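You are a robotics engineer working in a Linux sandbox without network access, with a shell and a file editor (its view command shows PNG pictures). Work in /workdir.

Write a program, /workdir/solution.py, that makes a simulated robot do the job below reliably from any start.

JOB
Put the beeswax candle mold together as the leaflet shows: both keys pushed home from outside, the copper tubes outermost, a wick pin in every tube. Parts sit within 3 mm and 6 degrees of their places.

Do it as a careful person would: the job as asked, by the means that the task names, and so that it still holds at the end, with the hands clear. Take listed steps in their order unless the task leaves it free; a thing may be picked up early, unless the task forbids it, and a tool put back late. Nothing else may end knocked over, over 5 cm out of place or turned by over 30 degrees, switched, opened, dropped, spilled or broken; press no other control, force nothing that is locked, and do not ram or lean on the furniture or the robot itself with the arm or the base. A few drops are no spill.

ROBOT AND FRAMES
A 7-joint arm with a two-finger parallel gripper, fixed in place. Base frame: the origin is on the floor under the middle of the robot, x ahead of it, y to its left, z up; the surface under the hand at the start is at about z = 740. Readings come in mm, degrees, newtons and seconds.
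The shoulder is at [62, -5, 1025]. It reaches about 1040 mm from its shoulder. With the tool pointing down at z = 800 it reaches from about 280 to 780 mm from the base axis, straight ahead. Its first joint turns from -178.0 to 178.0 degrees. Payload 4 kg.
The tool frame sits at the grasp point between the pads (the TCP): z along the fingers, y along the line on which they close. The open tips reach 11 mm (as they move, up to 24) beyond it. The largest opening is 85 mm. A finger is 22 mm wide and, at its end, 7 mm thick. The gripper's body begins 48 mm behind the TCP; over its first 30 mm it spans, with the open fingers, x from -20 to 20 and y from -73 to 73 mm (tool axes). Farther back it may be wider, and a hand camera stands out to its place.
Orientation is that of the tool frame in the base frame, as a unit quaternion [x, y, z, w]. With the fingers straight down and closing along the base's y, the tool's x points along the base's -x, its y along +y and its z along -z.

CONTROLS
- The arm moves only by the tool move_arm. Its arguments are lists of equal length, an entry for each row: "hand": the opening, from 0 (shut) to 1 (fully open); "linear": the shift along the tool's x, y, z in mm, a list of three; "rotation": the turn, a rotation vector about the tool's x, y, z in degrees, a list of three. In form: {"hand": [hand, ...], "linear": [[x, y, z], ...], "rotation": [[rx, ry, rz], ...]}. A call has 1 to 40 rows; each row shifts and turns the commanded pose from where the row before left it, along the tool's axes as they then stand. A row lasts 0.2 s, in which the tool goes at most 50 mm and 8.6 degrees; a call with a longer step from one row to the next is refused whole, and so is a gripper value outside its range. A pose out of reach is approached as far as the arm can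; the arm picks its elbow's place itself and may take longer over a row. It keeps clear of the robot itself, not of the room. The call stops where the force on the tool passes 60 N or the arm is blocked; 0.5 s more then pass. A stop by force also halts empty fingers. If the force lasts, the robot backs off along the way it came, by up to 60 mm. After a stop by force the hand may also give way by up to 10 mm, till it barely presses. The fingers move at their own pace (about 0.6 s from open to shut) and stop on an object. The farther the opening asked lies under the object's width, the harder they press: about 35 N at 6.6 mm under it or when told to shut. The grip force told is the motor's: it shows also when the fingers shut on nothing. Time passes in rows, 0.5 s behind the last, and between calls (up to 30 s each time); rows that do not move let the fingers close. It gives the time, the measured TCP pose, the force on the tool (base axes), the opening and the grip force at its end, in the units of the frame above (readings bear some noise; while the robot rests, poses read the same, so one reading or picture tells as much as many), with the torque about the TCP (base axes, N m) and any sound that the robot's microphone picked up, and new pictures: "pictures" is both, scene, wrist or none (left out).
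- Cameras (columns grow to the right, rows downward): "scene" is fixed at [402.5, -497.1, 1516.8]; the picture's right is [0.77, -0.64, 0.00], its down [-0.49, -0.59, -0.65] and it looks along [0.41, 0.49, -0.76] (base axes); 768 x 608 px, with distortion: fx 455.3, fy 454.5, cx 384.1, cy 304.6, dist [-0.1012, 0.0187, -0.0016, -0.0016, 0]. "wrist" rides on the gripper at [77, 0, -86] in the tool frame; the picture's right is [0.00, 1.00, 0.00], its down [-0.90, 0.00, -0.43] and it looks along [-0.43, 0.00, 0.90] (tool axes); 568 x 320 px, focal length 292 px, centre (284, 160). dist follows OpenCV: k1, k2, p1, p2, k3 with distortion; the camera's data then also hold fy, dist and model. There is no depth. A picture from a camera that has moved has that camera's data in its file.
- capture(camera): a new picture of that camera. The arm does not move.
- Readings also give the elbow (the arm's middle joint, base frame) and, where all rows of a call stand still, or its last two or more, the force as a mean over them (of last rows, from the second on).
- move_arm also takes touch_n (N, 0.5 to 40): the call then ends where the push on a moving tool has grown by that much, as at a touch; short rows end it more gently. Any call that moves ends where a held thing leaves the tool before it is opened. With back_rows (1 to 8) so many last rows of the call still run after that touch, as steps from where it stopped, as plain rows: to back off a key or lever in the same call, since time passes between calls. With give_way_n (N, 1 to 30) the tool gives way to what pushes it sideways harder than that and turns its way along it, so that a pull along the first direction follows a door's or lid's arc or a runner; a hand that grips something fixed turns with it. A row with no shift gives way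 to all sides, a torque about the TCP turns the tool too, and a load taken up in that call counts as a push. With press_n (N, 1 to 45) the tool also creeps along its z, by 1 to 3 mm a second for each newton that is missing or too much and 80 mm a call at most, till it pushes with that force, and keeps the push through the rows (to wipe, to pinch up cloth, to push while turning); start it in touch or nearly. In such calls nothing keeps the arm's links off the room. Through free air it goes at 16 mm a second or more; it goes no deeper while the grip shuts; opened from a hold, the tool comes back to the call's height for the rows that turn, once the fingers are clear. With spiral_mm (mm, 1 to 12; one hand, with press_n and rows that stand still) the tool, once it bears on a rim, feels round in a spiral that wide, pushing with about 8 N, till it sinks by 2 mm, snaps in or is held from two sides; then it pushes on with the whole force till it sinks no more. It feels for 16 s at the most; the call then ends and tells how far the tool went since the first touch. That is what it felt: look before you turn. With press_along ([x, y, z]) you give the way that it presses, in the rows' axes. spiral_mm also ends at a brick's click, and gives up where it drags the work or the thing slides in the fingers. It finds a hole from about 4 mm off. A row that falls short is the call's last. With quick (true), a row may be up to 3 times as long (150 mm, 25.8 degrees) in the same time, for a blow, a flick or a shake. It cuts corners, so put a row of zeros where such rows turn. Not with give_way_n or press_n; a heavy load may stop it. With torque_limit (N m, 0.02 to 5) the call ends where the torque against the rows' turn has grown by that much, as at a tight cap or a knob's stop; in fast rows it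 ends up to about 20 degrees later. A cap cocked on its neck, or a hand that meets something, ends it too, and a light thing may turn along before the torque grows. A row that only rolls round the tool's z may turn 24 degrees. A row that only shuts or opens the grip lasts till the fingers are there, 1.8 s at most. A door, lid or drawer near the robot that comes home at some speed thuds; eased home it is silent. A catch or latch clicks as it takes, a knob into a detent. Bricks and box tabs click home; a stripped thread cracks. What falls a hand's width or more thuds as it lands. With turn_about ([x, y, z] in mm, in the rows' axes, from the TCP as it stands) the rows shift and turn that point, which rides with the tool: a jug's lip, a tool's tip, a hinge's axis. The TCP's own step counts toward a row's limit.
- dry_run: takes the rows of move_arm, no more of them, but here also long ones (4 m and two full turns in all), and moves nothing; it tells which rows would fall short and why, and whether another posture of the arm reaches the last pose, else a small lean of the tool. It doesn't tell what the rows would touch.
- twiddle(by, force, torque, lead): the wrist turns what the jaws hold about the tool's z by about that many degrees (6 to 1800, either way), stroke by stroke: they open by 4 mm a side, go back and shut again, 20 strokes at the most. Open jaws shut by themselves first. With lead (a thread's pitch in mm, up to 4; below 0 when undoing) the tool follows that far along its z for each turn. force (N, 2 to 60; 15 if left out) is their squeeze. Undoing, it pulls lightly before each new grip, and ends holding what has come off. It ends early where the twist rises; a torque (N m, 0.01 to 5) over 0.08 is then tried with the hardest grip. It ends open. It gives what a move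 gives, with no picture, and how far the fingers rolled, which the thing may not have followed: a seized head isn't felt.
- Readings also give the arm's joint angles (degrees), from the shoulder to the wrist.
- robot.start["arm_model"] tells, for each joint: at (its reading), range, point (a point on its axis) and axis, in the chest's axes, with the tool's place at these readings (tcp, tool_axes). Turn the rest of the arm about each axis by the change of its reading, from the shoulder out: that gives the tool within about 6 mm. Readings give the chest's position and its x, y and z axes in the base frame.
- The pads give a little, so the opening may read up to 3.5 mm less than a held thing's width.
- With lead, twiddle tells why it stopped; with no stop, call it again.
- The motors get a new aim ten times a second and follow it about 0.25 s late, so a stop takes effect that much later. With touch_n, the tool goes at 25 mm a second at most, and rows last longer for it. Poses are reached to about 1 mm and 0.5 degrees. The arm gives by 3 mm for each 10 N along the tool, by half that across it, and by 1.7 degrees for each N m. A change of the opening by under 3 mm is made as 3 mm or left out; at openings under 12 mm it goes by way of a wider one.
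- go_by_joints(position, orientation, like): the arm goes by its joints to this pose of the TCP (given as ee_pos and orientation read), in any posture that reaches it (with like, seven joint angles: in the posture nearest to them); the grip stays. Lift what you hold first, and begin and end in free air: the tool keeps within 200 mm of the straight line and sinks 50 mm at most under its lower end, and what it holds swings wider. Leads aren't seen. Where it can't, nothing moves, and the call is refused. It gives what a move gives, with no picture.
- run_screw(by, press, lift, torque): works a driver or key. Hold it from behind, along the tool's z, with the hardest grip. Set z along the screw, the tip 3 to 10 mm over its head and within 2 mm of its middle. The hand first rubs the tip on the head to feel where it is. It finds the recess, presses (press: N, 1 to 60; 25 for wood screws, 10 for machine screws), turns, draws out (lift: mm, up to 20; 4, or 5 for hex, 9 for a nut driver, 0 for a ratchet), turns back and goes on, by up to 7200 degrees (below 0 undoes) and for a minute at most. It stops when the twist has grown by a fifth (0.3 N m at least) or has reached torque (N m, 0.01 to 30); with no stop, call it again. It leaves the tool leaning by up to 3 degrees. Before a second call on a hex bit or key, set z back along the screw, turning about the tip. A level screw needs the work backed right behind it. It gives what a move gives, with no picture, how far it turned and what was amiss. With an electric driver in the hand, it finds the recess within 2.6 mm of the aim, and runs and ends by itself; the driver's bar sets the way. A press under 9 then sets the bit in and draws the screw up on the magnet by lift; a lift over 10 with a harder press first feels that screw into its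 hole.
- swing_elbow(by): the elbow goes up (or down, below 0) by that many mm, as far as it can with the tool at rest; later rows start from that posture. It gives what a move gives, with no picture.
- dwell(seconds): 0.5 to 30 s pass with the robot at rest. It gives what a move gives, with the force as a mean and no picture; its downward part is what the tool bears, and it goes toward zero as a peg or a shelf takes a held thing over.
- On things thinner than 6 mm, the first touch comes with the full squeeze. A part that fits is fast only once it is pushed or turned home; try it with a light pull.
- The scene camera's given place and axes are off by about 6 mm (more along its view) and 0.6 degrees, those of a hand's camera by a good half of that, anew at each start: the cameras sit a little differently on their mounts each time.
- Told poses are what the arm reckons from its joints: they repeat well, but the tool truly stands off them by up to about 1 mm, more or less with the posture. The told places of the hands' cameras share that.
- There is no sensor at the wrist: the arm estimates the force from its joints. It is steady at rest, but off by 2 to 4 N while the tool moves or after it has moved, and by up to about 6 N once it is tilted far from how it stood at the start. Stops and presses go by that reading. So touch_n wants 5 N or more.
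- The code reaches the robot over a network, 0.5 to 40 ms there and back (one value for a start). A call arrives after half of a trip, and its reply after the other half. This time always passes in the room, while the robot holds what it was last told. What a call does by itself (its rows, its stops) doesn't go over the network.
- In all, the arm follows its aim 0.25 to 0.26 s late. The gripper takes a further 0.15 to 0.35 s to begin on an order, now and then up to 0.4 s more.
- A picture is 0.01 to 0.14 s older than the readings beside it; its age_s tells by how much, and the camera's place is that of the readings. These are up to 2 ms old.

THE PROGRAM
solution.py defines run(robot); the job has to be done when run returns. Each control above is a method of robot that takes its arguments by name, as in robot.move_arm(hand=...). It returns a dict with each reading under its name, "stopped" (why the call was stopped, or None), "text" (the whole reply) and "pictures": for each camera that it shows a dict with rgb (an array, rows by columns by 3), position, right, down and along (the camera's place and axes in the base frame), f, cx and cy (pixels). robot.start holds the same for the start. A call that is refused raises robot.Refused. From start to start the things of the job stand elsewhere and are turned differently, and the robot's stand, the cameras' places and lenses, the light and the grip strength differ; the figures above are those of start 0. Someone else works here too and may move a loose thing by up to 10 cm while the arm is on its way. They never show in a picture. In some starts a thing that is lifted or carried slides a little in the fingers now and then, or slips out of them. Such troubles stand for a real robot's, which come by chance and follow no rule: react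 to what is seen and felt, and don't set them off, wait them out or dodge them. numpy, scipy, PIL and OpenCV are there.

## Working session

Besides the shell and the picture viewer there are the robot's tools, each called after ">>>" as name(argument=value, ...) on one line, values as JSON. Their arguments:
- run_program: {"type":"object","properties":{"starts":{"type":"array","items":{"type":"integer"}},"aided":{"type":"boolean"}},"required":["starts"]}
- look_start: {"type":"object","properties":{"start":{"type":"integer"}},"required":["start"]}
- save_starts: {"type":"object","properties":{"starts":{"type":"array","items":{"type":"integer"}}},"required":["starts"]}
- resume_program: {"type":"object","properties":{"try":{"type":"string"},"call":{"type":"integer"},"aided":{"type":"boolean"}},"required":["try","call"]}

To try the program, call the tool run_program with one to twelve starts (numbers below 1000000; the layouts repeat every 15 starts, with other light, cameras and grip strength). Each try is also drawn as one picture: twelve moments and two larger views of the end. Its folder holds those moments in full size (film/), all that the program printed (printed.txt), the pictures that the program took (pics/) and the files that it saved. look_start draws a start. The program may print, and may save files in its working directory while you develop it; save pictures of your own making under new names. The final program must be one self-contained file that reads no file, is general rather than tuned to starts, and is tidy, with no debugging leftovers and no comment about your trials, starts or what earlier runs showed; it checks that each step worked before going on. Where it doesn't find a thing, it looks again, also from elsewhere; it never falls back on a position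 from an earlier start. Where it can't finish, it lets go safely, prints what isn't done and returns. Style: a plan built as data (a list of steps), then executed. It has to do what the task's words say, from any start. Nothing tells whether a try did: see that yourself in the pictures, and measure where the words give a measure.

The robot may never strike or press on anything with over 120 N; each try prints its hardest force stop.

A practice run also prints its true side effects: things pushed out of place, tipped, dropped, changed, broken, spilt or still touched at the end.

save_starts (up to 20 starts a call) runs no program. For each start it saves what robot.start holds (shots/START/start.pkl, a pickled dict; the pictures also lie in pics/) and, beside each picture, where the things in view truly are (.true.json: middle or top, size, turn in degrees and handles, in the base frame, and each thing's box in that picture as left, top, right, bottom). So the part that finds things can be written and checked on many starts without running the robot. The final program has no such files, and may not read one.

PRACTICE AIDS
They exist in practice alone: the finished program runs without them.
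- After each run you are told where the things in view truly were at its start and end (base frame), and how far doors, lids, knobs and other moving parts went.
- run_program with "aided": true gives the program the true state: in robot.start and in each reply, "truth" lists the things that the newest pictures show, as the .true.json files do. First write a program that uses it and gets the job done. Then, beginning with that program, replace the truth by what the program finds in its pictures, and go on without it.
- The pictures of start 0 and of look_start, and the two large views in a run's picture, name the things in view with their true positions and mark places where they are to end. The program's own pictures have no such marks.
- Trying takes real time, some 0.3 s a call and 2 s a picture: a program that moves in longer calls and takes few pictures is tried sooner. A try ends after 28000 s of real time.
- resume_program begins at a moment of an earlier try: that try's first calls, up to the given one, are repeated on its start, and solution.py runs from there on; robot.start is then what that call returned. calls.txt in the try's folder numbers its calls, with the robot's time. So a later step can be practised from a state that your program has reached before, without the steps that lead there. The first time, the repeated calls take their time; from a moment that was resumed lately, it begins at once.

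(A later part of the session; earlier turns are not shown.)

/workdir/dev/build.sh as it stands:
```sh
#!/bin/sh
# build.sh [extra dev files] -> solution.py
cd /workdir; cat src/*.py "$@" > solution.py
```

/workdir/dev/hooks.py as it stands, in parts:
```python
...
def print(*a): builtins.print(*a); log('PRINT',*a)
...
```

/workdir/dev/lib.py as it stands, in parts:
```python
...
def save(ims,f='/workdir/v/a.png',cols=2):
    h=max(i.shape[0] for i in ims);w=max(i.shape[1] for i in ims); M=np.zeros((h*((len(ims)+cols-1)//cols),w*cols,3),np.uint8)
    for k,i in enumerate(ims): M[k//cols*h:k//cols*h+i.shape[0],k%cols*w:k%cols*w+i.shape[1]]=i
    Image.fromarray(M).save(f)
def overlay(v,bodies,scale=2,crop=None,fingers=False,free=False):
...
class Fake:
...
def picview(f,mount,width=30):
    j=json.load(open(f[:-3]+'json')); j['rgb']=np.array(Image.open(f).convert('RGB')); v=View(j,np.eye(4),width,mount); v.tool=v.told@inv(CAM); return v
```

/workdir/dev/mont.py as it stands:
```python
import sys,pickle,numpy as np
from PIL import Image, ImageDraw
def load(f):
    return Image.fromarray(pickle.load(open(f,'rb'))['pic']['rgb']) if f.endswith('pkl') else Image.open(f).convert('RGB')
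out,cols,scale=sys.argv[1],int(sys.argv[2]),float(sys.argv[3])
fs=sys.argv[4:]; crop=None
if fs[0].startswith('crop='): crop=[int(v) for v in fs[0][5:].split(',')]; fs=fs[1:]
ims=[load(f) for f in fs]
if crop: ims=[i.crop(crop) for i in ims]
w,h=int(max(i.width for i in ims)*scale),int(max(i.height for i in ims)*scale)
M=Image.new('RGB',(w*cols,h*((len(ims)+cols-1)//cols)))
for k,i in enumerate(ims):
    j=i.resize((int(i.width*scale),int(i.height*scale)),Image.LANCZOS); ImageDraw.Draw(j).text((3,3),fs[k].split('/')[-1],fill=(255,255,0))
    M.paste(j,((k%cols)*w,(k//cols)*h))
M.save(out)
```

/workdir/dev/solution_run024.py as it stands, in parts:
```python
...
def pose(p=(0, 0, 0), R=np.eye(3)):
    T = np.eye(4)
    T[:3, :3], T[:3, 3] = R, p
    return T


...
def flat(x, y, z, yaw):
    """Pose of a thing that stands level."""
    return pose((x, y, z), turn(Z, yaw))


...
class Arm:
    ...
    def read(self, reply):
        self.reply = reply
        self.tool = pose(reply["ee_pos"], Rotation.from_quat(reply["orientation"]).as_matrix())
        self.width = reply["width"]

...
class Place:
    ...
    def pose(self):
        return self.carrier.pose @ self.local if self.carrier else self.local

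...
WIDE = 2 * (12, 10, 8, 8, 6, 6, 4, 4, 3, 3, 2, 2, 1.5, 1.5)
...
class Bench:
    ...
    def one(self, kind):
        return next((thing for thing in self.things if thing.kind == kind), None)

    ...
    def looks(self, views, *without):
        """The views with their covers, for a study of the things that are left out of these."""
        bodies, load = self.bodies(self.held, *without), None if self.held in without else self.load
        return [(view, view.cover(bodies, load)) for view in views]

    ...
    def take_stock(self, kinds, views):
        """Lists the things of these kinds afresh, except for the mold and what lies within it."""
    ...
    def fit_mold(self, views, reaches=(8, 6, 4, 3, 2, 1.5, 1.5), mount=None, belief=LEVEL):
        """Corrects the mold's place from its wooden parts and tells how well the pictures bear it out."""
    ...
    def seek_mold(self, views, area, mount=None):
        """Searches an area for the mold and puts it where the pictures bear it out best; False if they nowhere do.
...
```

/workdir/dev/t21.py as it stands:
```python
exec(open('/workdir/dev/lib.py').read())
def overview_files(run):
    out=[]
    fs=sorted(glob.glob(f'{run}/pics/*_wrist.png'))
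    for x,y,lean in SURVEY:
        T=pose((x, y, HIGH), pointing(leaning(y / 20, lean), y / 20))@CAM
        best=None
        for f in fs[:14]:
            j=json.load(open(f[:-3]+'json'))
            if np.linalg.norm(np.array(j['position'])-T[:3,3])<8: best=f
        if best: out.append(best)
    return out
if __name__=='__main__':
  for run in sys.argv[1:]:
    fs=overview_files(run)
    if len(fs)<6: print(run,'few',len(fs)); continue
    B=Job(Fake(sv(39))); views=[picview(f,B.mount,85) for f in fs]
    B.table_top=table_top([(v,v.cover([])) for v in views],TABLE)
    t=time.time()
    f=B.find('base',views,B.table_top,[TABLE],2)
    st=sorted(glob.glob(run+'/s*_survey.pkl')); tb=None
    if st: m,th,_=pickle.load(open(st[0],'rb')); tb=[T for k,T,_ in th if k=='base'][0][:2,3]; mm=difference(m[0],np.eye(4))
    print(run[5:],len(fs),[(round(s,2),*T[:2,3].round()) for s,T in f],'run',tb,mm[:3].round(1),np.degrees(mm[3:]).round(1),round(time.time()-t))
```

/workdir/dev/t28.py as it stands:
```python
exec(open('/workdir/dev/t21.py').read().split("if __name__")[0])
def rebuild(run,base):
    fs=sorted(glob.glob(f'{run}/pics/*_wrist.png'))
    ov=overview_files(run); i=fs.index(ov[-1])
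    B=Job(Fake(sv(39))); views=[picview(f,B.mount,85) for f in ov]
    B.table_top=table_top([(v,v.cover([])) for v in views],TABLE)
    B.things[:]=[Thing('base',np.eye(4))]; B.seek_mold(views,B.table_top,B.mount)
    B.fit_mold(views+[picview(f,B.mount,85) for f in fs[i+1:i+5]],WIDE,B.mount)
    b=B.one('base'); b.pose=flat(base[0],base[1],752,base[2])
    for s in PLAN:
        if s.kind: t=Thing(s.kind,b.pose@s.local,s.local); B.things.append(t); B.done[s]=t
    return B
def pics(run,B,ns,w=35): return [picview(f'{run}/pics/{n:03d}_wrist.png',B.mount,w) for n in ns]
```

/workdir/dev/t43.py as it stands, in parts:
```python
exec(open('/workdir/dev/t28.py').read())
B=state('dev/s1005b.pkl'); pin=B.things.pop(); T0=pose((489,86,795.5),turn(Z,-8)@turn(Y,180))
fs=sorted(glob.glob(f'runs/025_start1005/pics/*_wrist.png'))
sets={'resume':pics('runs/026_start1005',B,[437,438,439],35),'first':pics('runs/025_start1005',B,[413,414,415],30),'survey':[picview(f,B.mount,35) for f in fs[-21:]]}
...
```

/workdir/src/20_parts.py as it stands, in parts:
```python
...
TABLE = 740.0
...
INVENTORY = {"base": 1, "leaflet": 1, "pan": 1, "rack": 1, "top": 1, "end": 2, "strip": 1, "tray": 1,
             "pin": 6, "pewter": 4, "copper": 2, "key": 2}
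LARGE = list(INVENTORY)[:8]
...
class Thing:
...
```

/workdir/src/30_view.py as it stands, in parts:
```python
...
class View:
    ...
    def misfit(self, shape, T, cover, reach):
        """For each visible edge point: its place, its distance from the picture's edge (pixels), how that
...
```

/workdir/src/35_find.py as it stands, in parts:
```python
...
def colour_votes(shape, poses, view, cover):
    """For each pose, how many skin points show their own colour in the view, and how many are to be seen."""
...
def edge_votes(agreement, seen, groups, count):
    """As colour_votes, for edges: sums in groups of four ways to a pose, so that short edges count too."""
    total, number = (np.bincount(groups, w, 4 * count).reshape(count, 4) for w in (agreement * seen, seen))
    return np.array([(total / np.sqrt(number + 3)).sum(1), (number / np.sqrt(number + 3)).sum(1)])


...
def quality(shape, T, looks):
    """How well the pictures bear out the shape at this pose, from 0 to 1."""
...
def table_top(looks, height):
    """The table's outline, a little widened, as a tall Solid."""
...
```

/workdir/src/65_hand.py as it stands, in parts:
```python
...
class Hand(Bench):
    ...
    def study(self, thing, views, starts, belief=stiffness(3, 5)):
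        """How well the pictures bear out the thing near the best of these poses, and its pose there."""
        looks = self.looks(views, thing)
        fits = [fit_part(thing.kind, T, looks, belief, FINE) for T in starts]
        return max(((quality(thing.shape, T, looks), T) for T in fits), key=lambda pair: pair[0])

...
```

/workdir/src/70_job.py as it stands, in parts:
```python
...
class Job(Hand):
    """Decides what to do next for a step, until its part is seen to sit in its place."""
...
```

View /workdir/v/b.png

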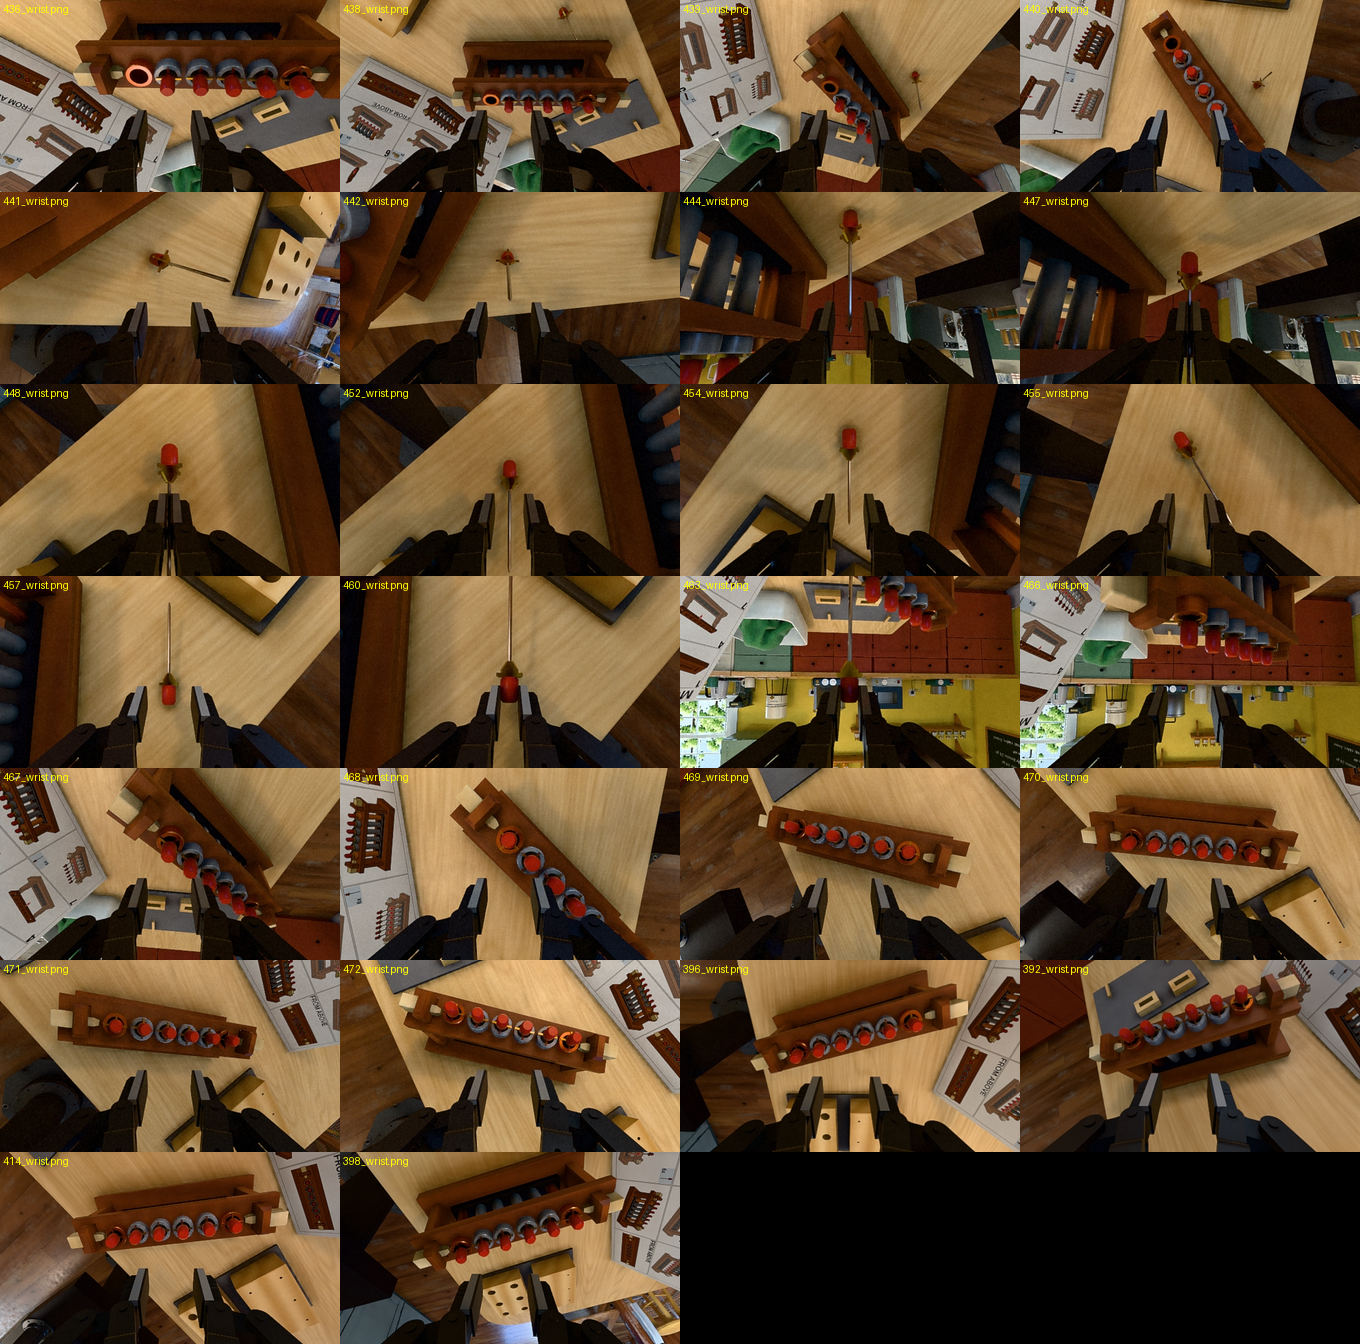

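```bash
cd /workdir; rm dev/resume.txt; sh dev/build.sh; python -c "import solution"; awk 'length>124' solution.py; diff runs/025_start1005/solution.py solution.py; sed -n 1,22p solution.py; grep -n "open(\|pickle\|truth\|log(" solution.py
```

```text
293c293,294
<            "pewter": [UPRIGHT, turn(Y, 25), turn(Y, 86.5), turn(Y, 180)], "pin": [UPRIGHT, turn(Y, 98) @ turn(Z, 45)]}
---
>            "pewter": [UPRIGHT, turn(Y, 25), turn(Y, 86.5), turn(Y, 180)],
>            "pin": [UPRIGHT, turn(Y, 98) @ turn(Z, 45), turn(Y, 180)]}
560a562
> CORE = {"pin": 3.0}  # how far under its skin a small thing's colour is looked for, since it blurs at the edges
697c699
<         body = points[own] @ stance.T + height * Z
---
>         body = (points - CORE.get(kind, 0) * normals)[own] @ stance.T + height * Z
732c734,735
<     return any(apart(kind, T, U) < 20 or buried(shape, T, [(shape, U)]) > 0.05 for U in others)
---
>     same_knob = kind == "pin" and any(np.linalg.norm(apply(T, KNOB) - apply(U, KNOB)) < 12 for U in others)
>     return same_knob or any(apart(kind, T, U) < 20 or buried(shape, T, [(shape, U)]) > 0.05 for U in others)
1492a1496
> SHORTFALL = {"pin": 15}  # a pin that stops this much early is deep in its tube all the same
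1529c1533,1535
<             score, T = self.study(thing, views, [T, *starts])
---
>             twins = [other.pose for other in self.things if other.kind == thing.kind and other is not thing]
>             fits = [self.study(thing, views, [U]) for U in (T, *starts)]
>             score, T = max(((q * (not clash(thing.kind, U, twins)), U) for q, U in fits), key=lambda pair: pair[0])
1610,1616c1616,1621
<         starts = [(pivot, (0.4, 0.15, 0.15), 0.8) if pitches else (pivot, (0.05, 0.15, 0.15), 0.01)]
<         if pitches:
<             slips = np.array([shifted(pivot, -by * backward(view.tool)) @ spin(Y, a)
<                               for by in range(0, 16, 3) for a in range(-40, 41, 4)])
<             likely = slips[np.argsort(-likeness(thing.shape, slips @ member[1], member[2]))[:3]]
<             starts += [(T, (1, 0.3, 1), 3) for T in (pivot, *likely)]
<         fits = [fit(T, [member], stiffness(shift, (0.2, pitch, 0.2), view.tool[:3, :3]), FINE)
---
>         slips = np.array([shifted(pivot, -by * backward(view.tool)) @ spin(Y, a)
>                           for by in range(0, 16, 3) for a in (range(-40, 41, 4) if pitches else [0])])
>         likely = slips[np.argsort(-likeness(thing.shape, slips @ member[1], member[2]))[:3]]
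>         starts = [(pivot, (0.4, 0.15, 0.15), 0.8)] + [(T, (1, 0.3, 1), 3) for T in (pivot, *likely)]
>         fixed = (not pitches) * stiffness((0.05, FAR, FAR), (FAR, 0.01, FAR), view.tool[:3, :3])
>         fits = [fit(T, [member], fixed + stiffness(shift, (0.2, pitch, 0.2), view.tool[:3, :3]), FINE)
1662c1667,1669
<                 self.check_hold(view)
---
>                 self.check_grip()
>                 if self.held.kind != "pin":  # too thin to be made out against the mold
>                     self.check_hold(view)
1679c1686
<             if short + dock.early < place.early + (2.5 if place.carrier else 8):
---
>             if short + dock.early < place.early + (SHORTFALL.get(self.held.kind, 2.5) if place.carrier else 8):
"""Puts the candle mold together: strip, ends, top, keys, tubes, wick pins.

The hand camera finds the parts by fitting their known shapes to its pictures. Each step of PLAN looks at
its part, picks a grasp that suits both the part and its place, measures the part in the fingers, sets it
in under a force guard and checks the outcome in a new picture. Lengths are in mm, angles in degrees.
"""
import itertools
from collections import Counter
from dataclasses import dataclass, replace
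from functools import cached_property, lru_cache

import cv2
import numpy as np
from scipy.ndimage import maximum_filter
from scipy.spatial import ConvexHull, KDTree
from scipy.spatial.transform import Rotation


class Trouble(Exception):
    """Something did not go as meant; the step is tried afresh."""


430:        r, g, b = np.moveaxis(np.log(cv2.GaussianBlur(self.rgb.astype(np.float32), (0, 0), 0.8) + 6), -1, 0)
```

>>> run_program(starts=[1020,1013,1014,1000,1002])

```text
start 1020: the program ran to its end; ended at 1513 s after 297 calls; force stops 0; side effects: none; picture: runs/028_start1020/film.png
truly, at the start (base frame, mm): mold base middle [589.0, 135.0, 752.0], turned -40.0 degrees; sealing strip middle [625.0, 427.0, 758.0], turned 0.0 degrees; mold end middle [580.0, 363.0, 816.0], turned -90.0 degrees; locking key middle [599.0, 303.0, 750.0], turned -122.0 degrees; mold end middle [680.0, 363.0, 816.0], turned -90.0 degrees; locking key middle [496.0, 417.0, 758.0], turned -77.0 degrees; mold top middle [571.0, 545.0, 759.0], turned -164.0 degrees; copper tube middle [506.0, -198.0, 802.0], turned -87.0 degrees; wick pin middle [648.0, -121.0, 803.0], turned -87.0 degrees; pewter tube middle [472.0, -28.0, 751.0], turned 114.0 degrees; wick pin middle [652.0, -191.0, 803.0], turned -87.0 degrees; pewter tube middle [510.0, -268.0, 802.0], turned -87.0 degrees; wick pin middle [656.0, -261.0, 803.0], turned -87.0 degrees; pewter tube middle [571.0, -194.0, 802.0], turned -87.0 degrees; wick pin middle [712.0, -117.0, 803.0], turned -87.0 degrees; pewter tube middle [575.0, -264.0, 802.0], turned -87.0 degrees
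truly, at the end (base frame, mm): mold base middle [589.0, 135.0, 752.0], turned -40.0 degrees; sealing strip middle [648.0, 407.0, 758.0], turned 0.0 degrees; mold end middle [580.0, 363.0, 816.0], turned -90.0 degrees; locking key middle [599.0, 303.0, 750.0], turned -122.0 degrees; mold end middle [680.0, 363.0, 816.0], turned -90.0 degrees; locking key middle [496.0, 417.0, 758.0], turned -77.0 degrees; mold top middle [571.0, 545.0, 759.0], turned -164.0 degrees; copper tube middle [506.0, -198.0, 802.0], turned -87.0 degrees; wick pin middle [648.0, -121.0, 803.0], turned -87.0 degrees; pewter tube middle [472.0, -28.0, 751.0], turned 114.0 degrees; wick pin middle [652.0, -191.0, 803.0], turned -87.0 degrees; pewter tube middle [510.0, -268.0, 802.0], turned -87.0 degrees; wick pin middle [656.0, -261.0, 803.0], turned -87.0 degrees; pewter tube middle [566.0, -197.0, 802.0], turned -101.0 degrees; wick pin middle [712.0, -117.0, 803.0], turned -87.0 degrees; pewter tube middle [575.0, -264.0, 802.0], turned -87.0 degrees
sealing strip: the strip is not where it was
sealing strip: the strip is not where it was
sealing strip: no strip is in sight
sealing strip: the strip is not where it was
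sealing strip: the strip is not where it was
sealing strip: no strip is in sight
sealing strip: the strip is not where it was
sealing strip: the strip cannot be grasped where it is
sealing strip: the strip is not where it was
sealing strip: the strip is not where it was
sealing strip: no strip is in sight
Not done: sealing strip, end 1, end 2, top, key 1, key 2, check of the keys, tube 1, tube 2, tube 3, tube 4, tube 5, tube 6, wick pin 1, wick pin 2, wick pin 3, wick pin 4, wick pin 5, wick pin 6, last check

start 1013: the program ran to its end; ended at 1017 s after 342 calls; force stops 0; side effects: none; picture: runs/028_start1013/film.png
truly, at the start (base frame, mm): mold base middle [486.0, 152.0, 752.0], turned 78.0 degrees; sealing strip middle [575.0, 427.0, 758.0], turned 0.0 degrees; mold end middle [530.0, 363.0, 816.0], turned -90.0 degrees; locking key middle [421.0, 425.0, 758.0], turned 0.0 degrees; mold end middle [630.0, 363.0, 816.0], turned -90.0 degrees; locking key middle [464.0, 330.0, 758.0], turned 0.0 degrees; mold top middle [535.0, 502.0, 764.0], turned 0.0 degrees; copper tube middle [430.0, -195.0, 802.0], turned -90.0 degrees; wick pin middle [575.0, -127.0, 803.0], turned -90.0 degrees; pewter tube middle [455.0, -48.0, 751.0], turned -112.0 degrees; wick pin middle [576.0, -197.0, 803.0], turned -90.0 degrees; pewter tube middle [430.0, -265.0, 802.0], turned -90.0 degrees; wick pin middle [575.0, -267.0, 803.0], turned -90.0 degrees; pewter tube middle [495.0, -195.0, 802.0], turned -90.0 degrees; wick pin middle [640.0, -127.0, 803.0], turned -90.0 degrees; pewter tube middle [722.0, -262.0, 751.0], turned 164.0 degrees
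truly, at the end (base frame, mm): mold base middle [486.0, 153.0, 752.0], turned 78.0 degrees; sealing strip middle [487.0, 154.0, 764.0], turned 78.0 degrees; mold end middle [462.0, 38.0, 814.0], turned -102.0 degrees; locking key middle [512.0, 274.0, 863.0], turned 78.0 degrees; mold end middle [512.0, 269.0, 814.0], turned -102.0 degrees; locking key middle [461.0, 33.0, 863.0], turned -102.0 degrees; mold top middle [487.0, 154.0, 846.0], turned 78.0 degrees; copper tube middle [470.0, 76.0, 813.0], turned -13.0 degrees; wick pin middle [471.0, 75.0, 834.0], turned -12.0 degrees; pewter tube middle [490.0, 170.0, 813.0], turned 12.0 degrees; wick pin middle [477.0, 107.0, 834.0], turned -13.0 degrees; pewter tube middle [476.0, 106.0, 813.0], turned -1.0 degrees; wick pin middle [485.0, 137.0, 834.0], turned -13.0 degrees; pewter tube middle [484.0, 138.0, 813.0], turned -16.0 degrees; wick pin middle [490.0, 169.0, 834.0], turned -12.0 degrees; pewter tube middle [497.0, 200.0, 813.0], turned -167.0 degrees
The mold is assembled.

start 1014: the program ran to its end; ended at 1024 s after 317 calls; force stops 0; side effects: none; picture: runs/028_start1014/film.png
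truly, at the start (base frame, mm): mold base middle [603.0, 75.0, 752.0], turned -175.0 degrees; sealing strip middle [625.0, 327.0, 758.0], turned 0.0 degrees; mold end middle [580.0, 263.0, 816.0], turned -90.0 degrees; locking key middle [489.0, 273.0, 758.0], turned 23.0 degrees; mold end middle [680.0, 263.0, 816.0], turned -90.0 degrees; locking key middle [556.0, 190.0, 750.0], turned -32.0 degrees; mold top middle [585.0, 402.0, 764.0], turned 0.0 degrees; copper tube middle [497.0, -295.0, 802.0], turned -89.0 degrees; wick pin middle [643.0, -224.0, 803.0], turned -89.0 degrees; pewter tube middle [479.0, -160.0, 751.0], turned 135.0 degrees; wick pin middle [643.0, -294.0, 803.0], turned -89.0 degrees; pewter tube middle [790.0, -349.0, 751.0], turned -142.0 degrees; wick pin middle [644.0, -364.0, 803.0], turned -89.0 degrees; pewter tube middle [562.0, -294.0, 802.0], turned -89.0 degrees; wick pin middle [707.0, -223.0, 803.0], turned -89.0 degrees; pewter tube middle [613.0, -344.0, 799.0], turned -155.0 degrees
truly, at the end (base frame, mm): mold base middle [604.0, 75.0, 752.0], turned -175.0 degrees; sealing strip middle [604.0, 75.0, 764.0], turned 5.0 degrees; mold end middle [486.0, 65.0, 814.0], turned 5.0 degrees; locking key middle [480.0, 64.0, 863.0], turned -175.0 degrees; mold end middle [722.0, 85.0, 814.0], turned 5.0 degrees; locking key middle [727.0, 85.0, 863.0], turned 5.0 degrees; mold top middle [604.0, 74.0, 846.0], turned 5.0 degrees; copper tube middle [525.0, 68.0, 813.0], turned -50.0 degrees; wick pin middle [525.0, 68.0, 834.0], turned -84.0 degrees; pewter tube middle [619.0, 76.0, 813.0], turned 70.0 degrees; wick pin middle [555.0, 70.0, 834.0], turned -84.0 degrees; pewter tube middle [652.0, 78.0, 813.0], turned 84.0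 degrees; wick pin middle [588.0, 72.0, 834.0], turned -85.0 degrees; pewter tube middle [556.0, 70.0, 813.0], turned -49.0 degrees; wick pin middle [619.0, 76.0, 834.0], turned -85.0 degrees; pewter tube middle [588.0, 73.0, 813.0], turned 56.0 degrees
The mold is assembled.

start 1000: the program ran to its end; ended at 1051 s after 351 calls; force stops 0; side effects: none; picture: runs/028_start1000/film.png
truly, at the start (base frame, mm): mold base middle [560.0, -3.0, 752.0], turned 132.0 degrees; sealing strip middle [575.0, 327.0, 758.0], turned 0.0 degrees; mold end middle [530.0, 263.0, 816.0], turned -90.0 degrees; locking key middle [390.0, 310.0, 758.0], turned -46.0 degrees; mold end middle [630.0, 263.0, 816.0], turned -90.0 degrees; locking key middle [559.0, 187.0, 750.0], turned -110.0 degrees; mold top middle [548.0, 419.0, 764.0], turned 178.0 degrees; copper tube middle [431.0, -285.0, 802.0], turned -89.0 degrees; wick pin middle [577.0, -215.0, 803.0], turned -89.0 degrees; pewter tube middle [429.0, -429.0, 751.0], turned 47.0 degrees; wick pin middle [577.0, -285.0, 803.0], turned -89.0 degrees; pewter tube middle [432.0, -355.0, 802.0], turned -89.0 degrees; wick pin middle [578.0, -355.0, 803.0], turned -89.0 degrees; pewter tube middle [699.0, -342.0, 751.0], turned 1.0 degrees; wick pin middle [641.0, -214.0, 803.0], turned -89.0 degrees; pewter tube middle [497.0, -355.0, 802.0], turned -89.0 degrees
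truly, at the end (base frame, mm): mold base middle [560.0, -3.0, 752.0], turned 132.0 degrees; sealing strip middle [560.0, -3.0, 764.0], turned -48.0 degrees; mold end middle [482.0, 85.0, 814.0], turned -48.0 degrees; locking key middle [477.0, 90.0, 863.0], turned 132.0 degrees; mold end middle [638.0, -91.0, 814.0], turned -48.0 degrees; locking key middle [643.0, -96.0, 863.0], turned -48.0 degrees; mold top middle [560.0, -4.0, 846.0], turned 132.0 degrees; copper tube middle [507.0, 56.0, 813.0], turned -72.0 degrees; wick pin middle [507.0, 55.0, 834.0], turned -136.0 degrees; pewter tube middle [570.0, -15.0, 813.0], turned 13.0 degrees; wick pin middle [528.0, 31.0, 834.0], turned -138.0 degrees; pewter tube middle [528.0, 32.0, 813.0], turned -68.0 degrees; wick pin middle [570.0, -16.0, 834.0], turned -140.0 degrees; pewter tube middle [592.0, -40.0, 813.0], turned 103.0 degrees; wick pin middle [550.0, 7.0, 834.0], turned -139.0 degrees; pewter tube middle [550.0, 8.0, 813.0], turned -72.0 degrees
wick pin 6: not in its place any more
The mold is assembled.

start 1002: the program ran to its end; ended at 1435 s after 472 calls; force stops 0; side effects: none; picture: runs/028_start1002/film.png
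truly, at the start (base frame, mm): mold base middle [537.0, 40.0, 752.0], turned 35.0 degrees; sealing strip middle [575.0, 377.0, 758.0], turned 0.0 degrees; mold end middle [530.0, 313.0, 816.0], turned -90.0 degrees; locking key middle [421.0, 375.0, 758.0], turned 0.0 degrees; mold end middle [630.0, 313.0, 816.0], turned -90.0 degrees; locking key middle [617.0, 245.0, 750.0], turned -18.0 degrees; mold top middle [543.0, 537.0, 756.0], turned 50.0 degrees; copper tube middle [464.0, -246.0, 802.0], turned -90.0 degrees; wick pin middle [610.0, -178.0, 803.0], turned -90.0 degrees; pewter tube middle [463.0, -387.0, 751.0], turned 80.0 degrees; wick pin middle [611.0, -248.0, 803.0], turned -90.0 degrees; pewter tube middle [464.0, -316.0, 802.0], turned -90.0 degrees; wick pin middle [610.0, -318.0, 803.0], turned -90.0 degrees; pewter tube middle [756.0, -308.0, 751.0], turned -43.0 degrees; wick pin middle [675.0, -178.0, 803.0], turned -90.0 degrees; pewter tube middle [564.0, -281.0, 802.0], turned 147.0 degrees
truly, at the end (base frame, mm): mold base middle [538.0, 40.0, 752.0], turned 35.0 degrees; sealing strip middle [538.0, 40.0, 764.0], turned 35.0 degrees; mold end middle [442.0, -27.0, 814.0], turned -145.0 degrees; locking key middle [436.0, -30.0, 863.0], turned -145.0 degrees; mold end middle [635.0, 108.0, 814.0], turned -145.0 degrees; locking key middle [639.0, 111.0, 863.0], turned 35.0 degrees; mold top middle [538.0, 40.0, 846.0], turned 35.0 degrees; copper tube middle [473.0, -6.0, 813.0], turned -61.0 degrees; wick pin middle [472.0, -6.0, 834.0], turned -55.0 degrees; pewter tube middle [550.0, 49.0, 813.0], turned 131.0 degrees; wick pin middle [499.0, 13.0, 834.0], turned -55.0 degrees; pewter tube middle [498.0, 13.0, 813.0], turned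 -93.0 degrees; wick pin middle [525.0, 31.0, 834.0], turned -56.0 degrees; pewter tube middle [578.0, 66.0, 813.0], turned -74.0 degrees; wick pin middle [551.0, 50.0, 834.0], turned -55.0 degrees; pewter tube middle [525.0, 31.0, 813.0], turned -175.0 degrees
key 1: the arm stopped on its way: stopped in row 11: the held thing left the tool; the commanded pose is now the measured one
the key slipped out of the fingers
key 2: the arm stopped on its way: stopped in row 7: the held thing left the tool; the commanded pose is now the measured one
the key slipped out of the fingers
tube 4: the pewter slipped out of the fingers
The mold is assembled.
```

```bash
cd /workdir; ls runs/028_start1020/pics | grep png | tr '\n' ' ' | sed 's/_wrist.png//g'; python dev/mont.py v/b.png 3 0.8 $(ls runs/028_start1020/pics/*wrist.png | sed -n '22,39p')
```

```text
000_scene.png 000 004 005 006 008 009 010 012 013 014 016 017 018 020 022 023 025 026 028 029 031 032 034 037 039 040 043 047 048 049 051 052 053 054 056 057 059 060 061 062 064 065 066 067 069 070 071 072 074 077 080 083 084 085 087 088 090 094 095 096 097 098 099 100 101 102 104 105 106 109 110 111 112 113 114 115 117 121 122 123 124 125 126 127 128 129 131 132 133 136 137 138 139 140 141 142 143 144 146 147 148 149 150 151 153 157 158 159 160 161 162 163 164 165 166 167 169 171 172 173 175 176 177 178 179 182 183 185 186 187 189 192 193 194 195 197 198 199 200 201 202 203 204 207 208 210 211 212 213 214 215 219 220 221 222 223 224 225 226 227 228 229 230 233 234 235 236 237 238 239 241 242 243 245 246 248 250 253 254 255 256 257 258 259 260 261 262 263 264 267 268 269 270 271 272 273 274 275 278 279 280 281 282 283 285 289 290 291 292 293 294 295 296 297 298 299 300 302 304 305 306 307 308 309 310 311 312 315 316 317 319 322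 323 324 325 326 327 328 329 330 331 332 333 336 337 338 339 340 341 342 343 
```

View /workdir/v/b.png

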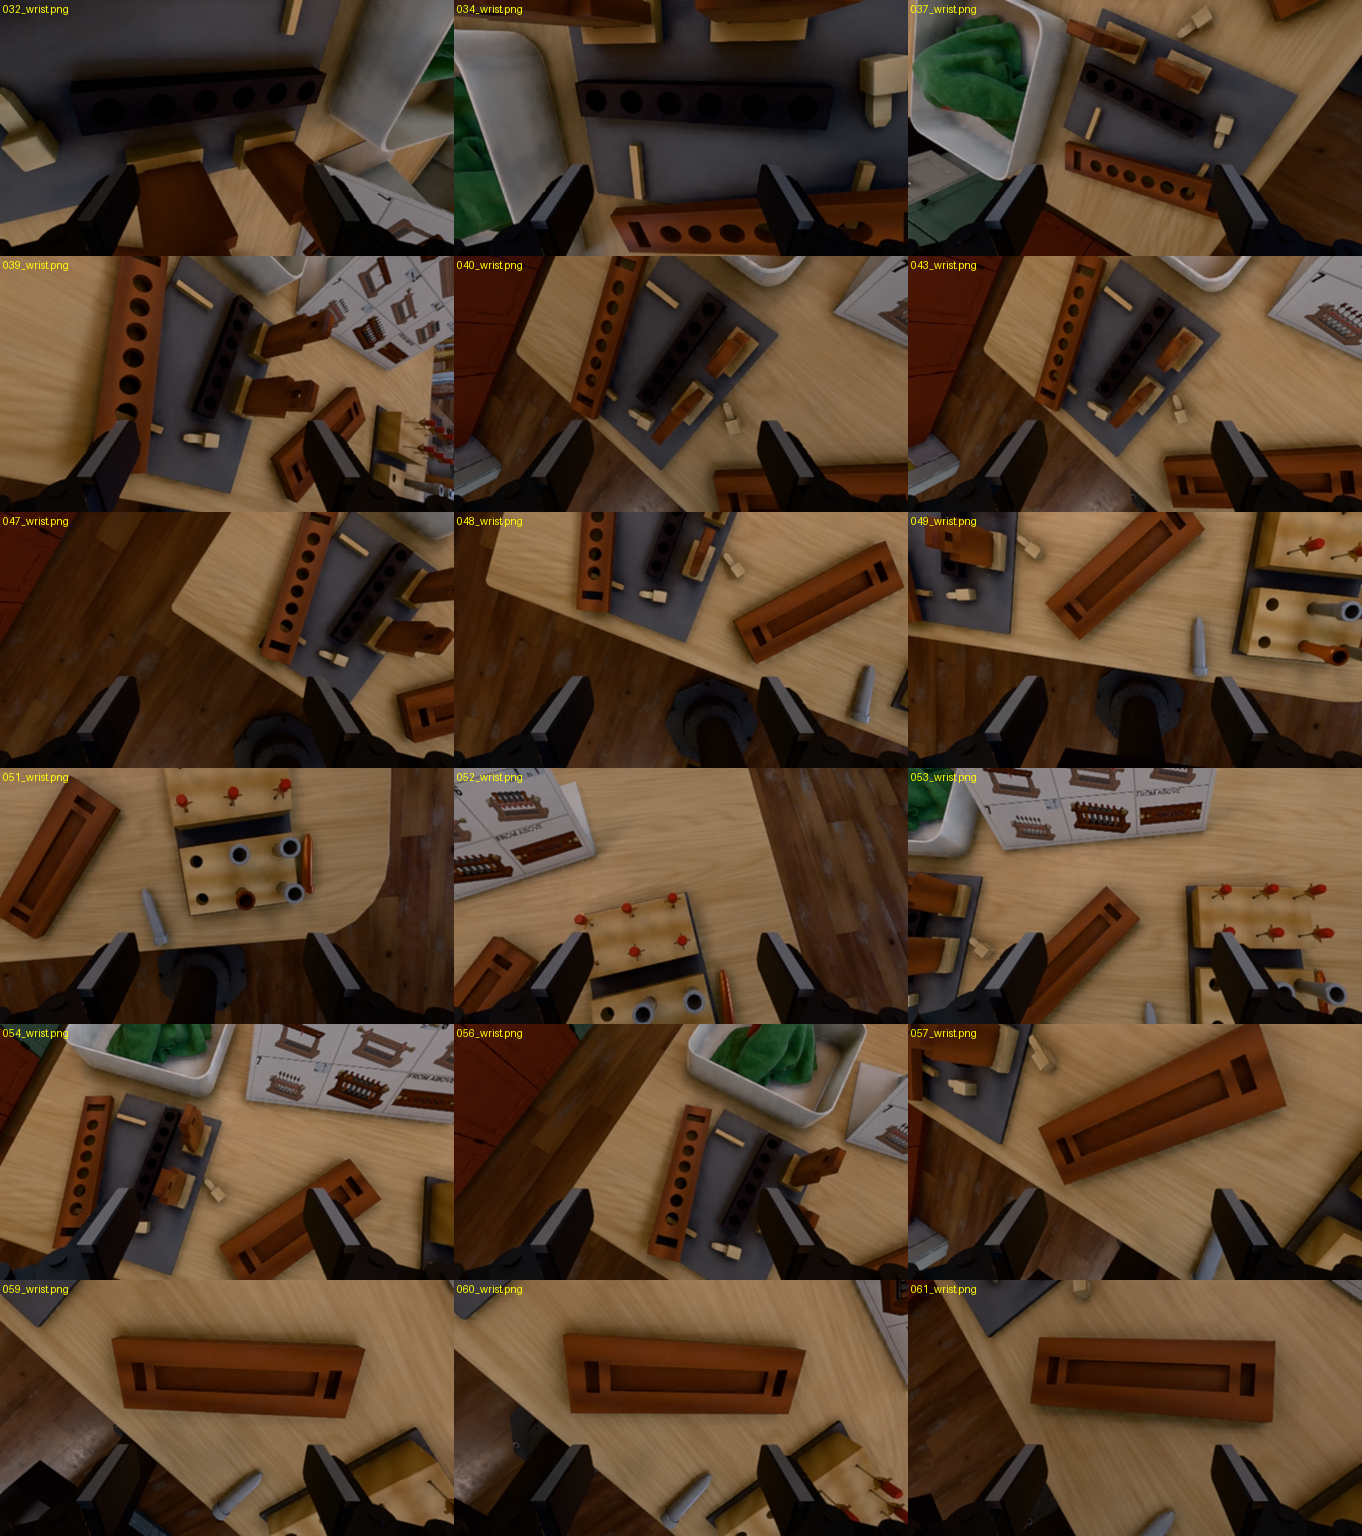

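```bash
cd /workdir; sed -n 48,62p src/30_view.py; sed -n 83,175p src/30_view.py; cat > dev/t44.py <<'E'
exec(open('/workdir/dev/t28.py').read())
def parts(shape,T,looks):
    colours, edges = np.zeros((2, 2, 1)); C=[]
    for view, cover in looks:
        colours += colour_votes(shape, T[None], view, cover)
        _, offset, _, contrast, ways = view.misfit(shape, T, cover, 2); C+=list(contrast)
        agreement = np.clip((contrast - 0.7) / 2, 0, 1) * np.exp(-(offset / 1.2) ** 2)
        edges += edge_votes(agreement, np.ones(len(ways)), ways, 1)
    return f'edge {(edges[0] / (edges[1] + 3)).item():.2f} colour {(colours[0] / (colours[1] + 1)).item():.2f} contrast {np.percentile(C or [0],[25,50,75])}'
def bare(run):
    fs=sorted(glob.glob(f'{run}/pics/*_wrist.png'))
    ov=overview_files(run); i=fs.index(ov[-1])
    B=Job(Fake(sv(39))); views=[picview(f,B.mount,85) for f in ov]
    B.table_top=table_top([(v,v.cover([])) for v in views],TABLE)
    B.things[:]=[Thing('base',np.eye(4))]; B.seek_mold(views,B.table_top,B.mount)
    views+=[picview(f,B.mount,85) for f in fs[i+1:i+5]]
    print('mold',B.fit_mold(views,WIDE,B.mount)); B.take_stock(LARGE,views)
    views+=[picview(f,B.mount,85) for f in fs[i+5:i+13]]; B.take_stock(INVENTORY,views)
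    return B,views,fs[i+13:]
if __name__=='__main__':
    run='runs/028_start1020'; B,views,rest=bare(run)
    for t in B.things: print(t.kind,t.pose[:3,3].round(),t.pose[:3,2],round(quality(*t.body,B.looks(views,t)),2),parts(*t.body,B.looks(views,t)))
    pickle.dump((B.mount,[(t.kind,t.pose,t.place) for t in B.things],B.table_top.corners),open('dev/s1020.pkl','wb'))
    s=B.one('strip'); ims=[]
    for f in rest[:8]:
        v=picview(f,B.mount,85); q,T=B.study(s,[v],[flat(648,407,758,0),flat(625,427,758,0)]); print(f[-13:],round(q,2),T[:3,3],parts(s.shape,T,B.looks([v],s))); ims.append(overlay(v,[(s.shape,T)],1.3))
    save(ims)
E
python dev/t44.py
```

```text
    def lab(self):
        lab = cv2.cvtColor(self.rgb.astype(np.float32) / 255, cv2.COLOR_RGB2Lab)
        return cv2.GaussianBlur(lab * np.float32([1, 0.7, 0.7]), (0, 0), 0.6)

    @cached_property
    def tones(self):
        """Each pixel's two colour ratios and its brightness, as logarithms and relative to the table's."""
        r, g, b = np.moveaxis(np.log(cv2.GaussianBlur(self.rgb.astype(np.float32), (0, 0), 0.8) + 6), -1, 0)
        tones, table = np.stack([r - g, b - g, (r + g) / 2], -1), np.float32([0.23, -0.41, 5.1])
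        for spread in ((0.11, 0.15, 0.45), (0.05, 0.08, 0.3)):
            like = tones[::2, ::2][(np.abs(tones[::2, ::2] - table) < spread).all(-1)]
            table = np.median(like, axis=0) if len(like) > 500 else table
        return tones - table

    def colour(self, material):
    def patch(self, solid, T):
        """The window of the picture that a convex body covers, and its depth there."""
        pixels, depth = self.project(apply(T, solid.corners))
        low, high = np.clip([pixels.min(0) - 1, pixels.max(0) + 2], 0, self.size).astype(int)
        if depth.max() < 1 or (high <= low).any():
            return None
        rays = self.rays(np.stack(np.meshgrid(np.arange(low[0], high[0]), np.arange(low[1], high[1])), -1))
        slope = np.tensordot((solid.normals @ T[:3, :3].T).astype(np.float32), rays.astype(np.float32), (1, 2))
        gap = solid.normals @ apply(inv(T), self.camera[:3, 3]) + solid.offsets
        with np.errstate(divide="ignore", invalid="ignore"):
            cut = -gap.astype(np.float32)[:, None, None] / slope
        enter, leave = np.where(slope < 0, cut, 0).max(0), np.where(slope > 0, cut, FAR).min(0)
        return np.s_[low[1]:high[1], low[0]:high[0]], np.where(enter < leave, enter, FAR)

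    def render(self, bodies):
        """Depth picture of (shape, pose) pairs."""
        depth = np.full(self.rgb.shape[:2], FAR, np.float32)
        for shape, T in bodies:
            key = (id(shape), (inv(self.camera) @ T).round(3).tobytes())
            if key not in self.patches:
                self.patches[key] = [p for p in (self.patch(s, T) for s in shape.solids) if p]
            for window, patch in self.patches[key]:
                np.minimum(depth[window], patch, out=depth[window])
        return depth

    def cover(self, bodies, load=None):
        """Depth from which on the bodies, the fingers and their load hide what lies behind, with a margin."""
        hand = [(finger_shape(round(self.width)), self.tool)] + ([(load[0], self.tool @ load[1])] if load else [])
        depth = np.minimum(cv2.erode(self.render(hand), np.ones((11, 11))),
                           cv2.erode(self.render(bodies), np.ones((3, 3))) + 4)
        depth[:3], depth[-3:], depth[:, :3], depth[:, -3:] = 0, 0, 0, 0
        return depth

    def clear_of(self, bodies, margin):
        """Which pixels are more than a margin away from these bodies."""
        return cv2.erode(self.render(bodies), np.ones((2 * margin + 1,) * 2)) == FAR

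    def seen(self, points, cover):
        """Which points are in plain view, and their pixels."""
        pixels, depth = self.project(points)
        whole = np.clip(np.rint(pixels), 0, self.size - 1).astype(int)
        return (depth > 20) & (depth < cover[whole[..., 1], whole[..., 0]]), pixels, whole

    def edges(self, shape, T, cover):
        """The shape's visible edge points: in the base frame, as pixels, and the edges' normals in the picture."""
        points, tangents, n1, n2, crease = shape.outline
        eye = apply(inv(T), self.camera[:3, 3])
        towards = unit(eye - points)
        a, b = (towards * n1).sum(1), (towards * n2).sum(1)
        i = np.flatnonzero(((a > 0) != (b > 0)) | (crease & (a > 0.1) & (b > 0.1)))
        i = i[self.seen(apply(T, points[i]), cover)[0]]
        for solid in shape.solids:
            i = i[~solid.hides(points[i], eye)]
        world = apply(T, points[i])
        pixels = self.project(world)[0]
        along = self.project(apply(T, points[i] + 0.1 * tangents[i]))[0] - pixels
        return world, pixels, unit(along)[:, ::-1] * (1, -1)

    def nearest_edge(self, pixels, normals, reach):
        """Along each normal, the distance to the likeliest edge within reach (pixels) and its contrast."""
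        steps = np.arange(-reach - 1, reach + 1.01, 0.5)
        profile = 0
        for side in (-1, 0, 1):
            grid = pixels[:, None] + steps[:, None] * normals[:, None] + side * normals[:, None, ::-1] * (1, -1)
            profile = profile + cv2.remap(self.lab, grid.astype(np.float32), None, cv2.INTER_CUBIC,
                                          borderMode=cv2.BORDER_REPLICATE) / 3
        slope = np.linalg.norm(profile[:, 2:] - profile[:, :-2], axis=2)
        before, here, after, steps = slope[:, :-2], slope[:, 1:-1], slope[:, 2:], steps[2:-2]
        merit = (here >= before) * (here > after) * np.minimum(here, 8) * np.exp(-(steps / reach) ** 2)
        best = np.arange(len(pixels)), merit.argmax(1)
        shift = (before - after)[best] / np.minimum((before - 2 * here + after)[best], -1e-6)
        return steps[best[1]] + 0.25 * np.clip(shift, -2, 2), here[best] * (merit[best] > 0)

    def ridge_end(self, start, way):
        """The last row of a thin upright line that runs from a pixel down (1) or up (-1) over a plain ground."""
        rows = np.arange(round(start[1]), self.size[1] if way > 0 else -1, way)
        band = self.lab[rows, round(start[0]) - 11:round(start[0]) + 12]
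        ridge = ridge_height(band[:, :-12], band[:, 6:-6], band[:, 12:])
        return rows[np.argmax(np.cumsum(np.clip(ridge.max(1) - 3.5, -3, 0.5)))]

    def misfit(self, shape, T, cover, reach):
        """For each visible edge point: its place, its distance from the picture's edge (pixels), how that
        shrinks as the point moves, the contrast of that edge, and which of four ways it runs."""
        world, pixels, normals = self.edges(shape, T, cover)
        if not len(world):
            return world, np.zeros(0), world, np.zeros(0), np.zeros(0, int)
        offset, contrast = self.nearest_edge(pixels, normals, reach)
        q = apply(inv(self.camera), world)
        slope = np.column_stack([normals, -(normals * q[:, :2]).sum(1) / q[:, 2]]) * self.f / q[:, 2:]
        return world, offset, slope @ self.camera[:3, :3].T, contrast, way(normals, 4)
mold 0.8554953931885833
base [590. 134. 752.] [0. 0. 1.] 0.82 edge 0.82 colour 0.94 contrast [4.73 7.02 9.21]
leaflet [923. 111. 745.] [-0. -0.  1.] 0.68 edge 0.68 colour 0.62 contrast [5.58 7.49 8.62]
pan [852. 513. 742.] [ 0. -0.  1.] 0.29 edge 0.31 colour 0.55 contrast [0.85 1.5  4.86]
rack [ 612. -193.  741.] [-0.  0.  1.] 0.72 edge 0.76 colour 0.57 contrast [ 4.95  9.19 11.93]
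top [572. 544. 758.] [0.04 0.08 1.  ] 0.78 edge 0.78 colour 0.92 contrast [ 5.59  8.17 10.41]
end [681. 361. 817.] [-0.01 -0.01  1.  ] 0.65 edge 0.65 colour 0.88 contrast [3.3  6.04 9.86]
end [581. 362. 816.] [-0. -0.  1.] 0.64 edge 0.64 colour 0.83 contrast [3.48 5.77 9.27]
strip [755. 425. 759.] [-0.01  0.01  1.  ] 0.4 edge 0.40 colour 0.81 contrast [0.94 1.81 2.6 ]
tray [587. 434. 740.] [-0.01 -0.01  1.  ] 0.72 edge 0.72 colour 0.64 contrast [ 6.74  8.68 11.23]
pin [ 658. -263.  805.] [ 0. -0.  1.] 0.58 edge 0.62 colour 0.55 contrast [ 5.94  8.44 10.96]
pin [ 653. -193.  805.] [ 0. -0.  1.] 0.57 edge 0.60 colour 0.56 contrast [ 6.33  9.01 10.89]
pin [ 723. -259.  805.] [-0. -0.  1.] 0.56 edge 0.60 colour 0.56 contrast [ 5.44  8.34 11.56]
pin [ 649. -123.  806.] [ 0. -0.  1.] 0.56 edge 0.62 colour 0.53 contrast [ 6.43  9.31 11.28]
pin [ 713. -119.  806.] [-0. -0.  1.] 0.55 edge 0.57 colour 0.58 contrast [ 5.5   8.15 10.62]
pin [ 719. -189.  805.] [ 0. -0.  1.] 0.54 edge 0.60 colour 0.54 contrast [ 5.13  7.68 10.65]
pewter [473. -29. 751.] [-0.98 -0.21  0.06] 0.82 edge 0.82 colour 0.94 contrast [4.47 5.4  6.41]
pewter [ 576. -266.  802.] [-0.01  0.    1.  ] 0.69 edge 0.69 colour 0.60 contrast [ 6.11  7.83 15.07]
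pewter [ 512. -269.  802.] [-0.01 -0.    1.  ] 0.64 edge 0.73 colour 0.53 contrast [ 6.12  8.38 13.54]
pewter [ 572. -197.  802.] [-0.    0.02  1.  ] 0.63 edge 0.72 colour 0.51 contrast [ 5.9   7.42 14.05]
copper [ 507. -199.  802.] [-0.01 -0.02  1.  ] 0.74 edge 0.74 colour 0.87 contrast [ 6.42  9.02 10.72]
copper [ 547. -323.  750.] [-0.99  0.09  0.05] 0.66 edge 0.66 colour 0.94 contrast [3.9  5.4  8.15]
key [497. 416. 758.] [ 0.03 -0.01  1.  ] 0.78 edge 0.78 colour 0.74 contrast [ 8.94 13.45 16.8 ]
key [600. 302. 750.] [ 0.03 -0.03  1.  ] 0.65 edge 0.65 colour 0.65 contrast [2.97 5.98 8.56]
032_wrist.png 0.35 [625.98 424.97 758.65] edge 0.35 colour 0.65 contrast [1.15 1.56 2.22]
034_wrist.png 0.41 [624.64 427.92 758.27] edge 0.41 colour 0.92 contrast [1.   1.57 2.53]
037_wrist.png 0.49 [624.2  426.56 757.99] edge 0.49 colour 0.96 contrast [1.23 1.77 2.72]
039_wrist.png 0.48 [625.73 423.99 757.62] edge 0.48 colour 0.73 contrast [1.34 1.78 3.01]
040_wrist.png 0.32 [626.04 425.51 756.69] edge 0.32 colour 0.96 contrast [0.84 1.2  2.07]
043_wrist.png 0.47 [626.43 425.87 756.54] edge 0.47 colour 0.96 contrast [1.18 1.73 2.85]
047_wrist.png 0.46 [627.08 424.59 758.74] edge 0.46 colour 0.96 contrast [1.37 1.74 2.94]
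048_wrist.png 0.47 [626.   425.55 758.69] edge 0.47 colour 0.94 contrast [1.41 1.88 3.11]
```

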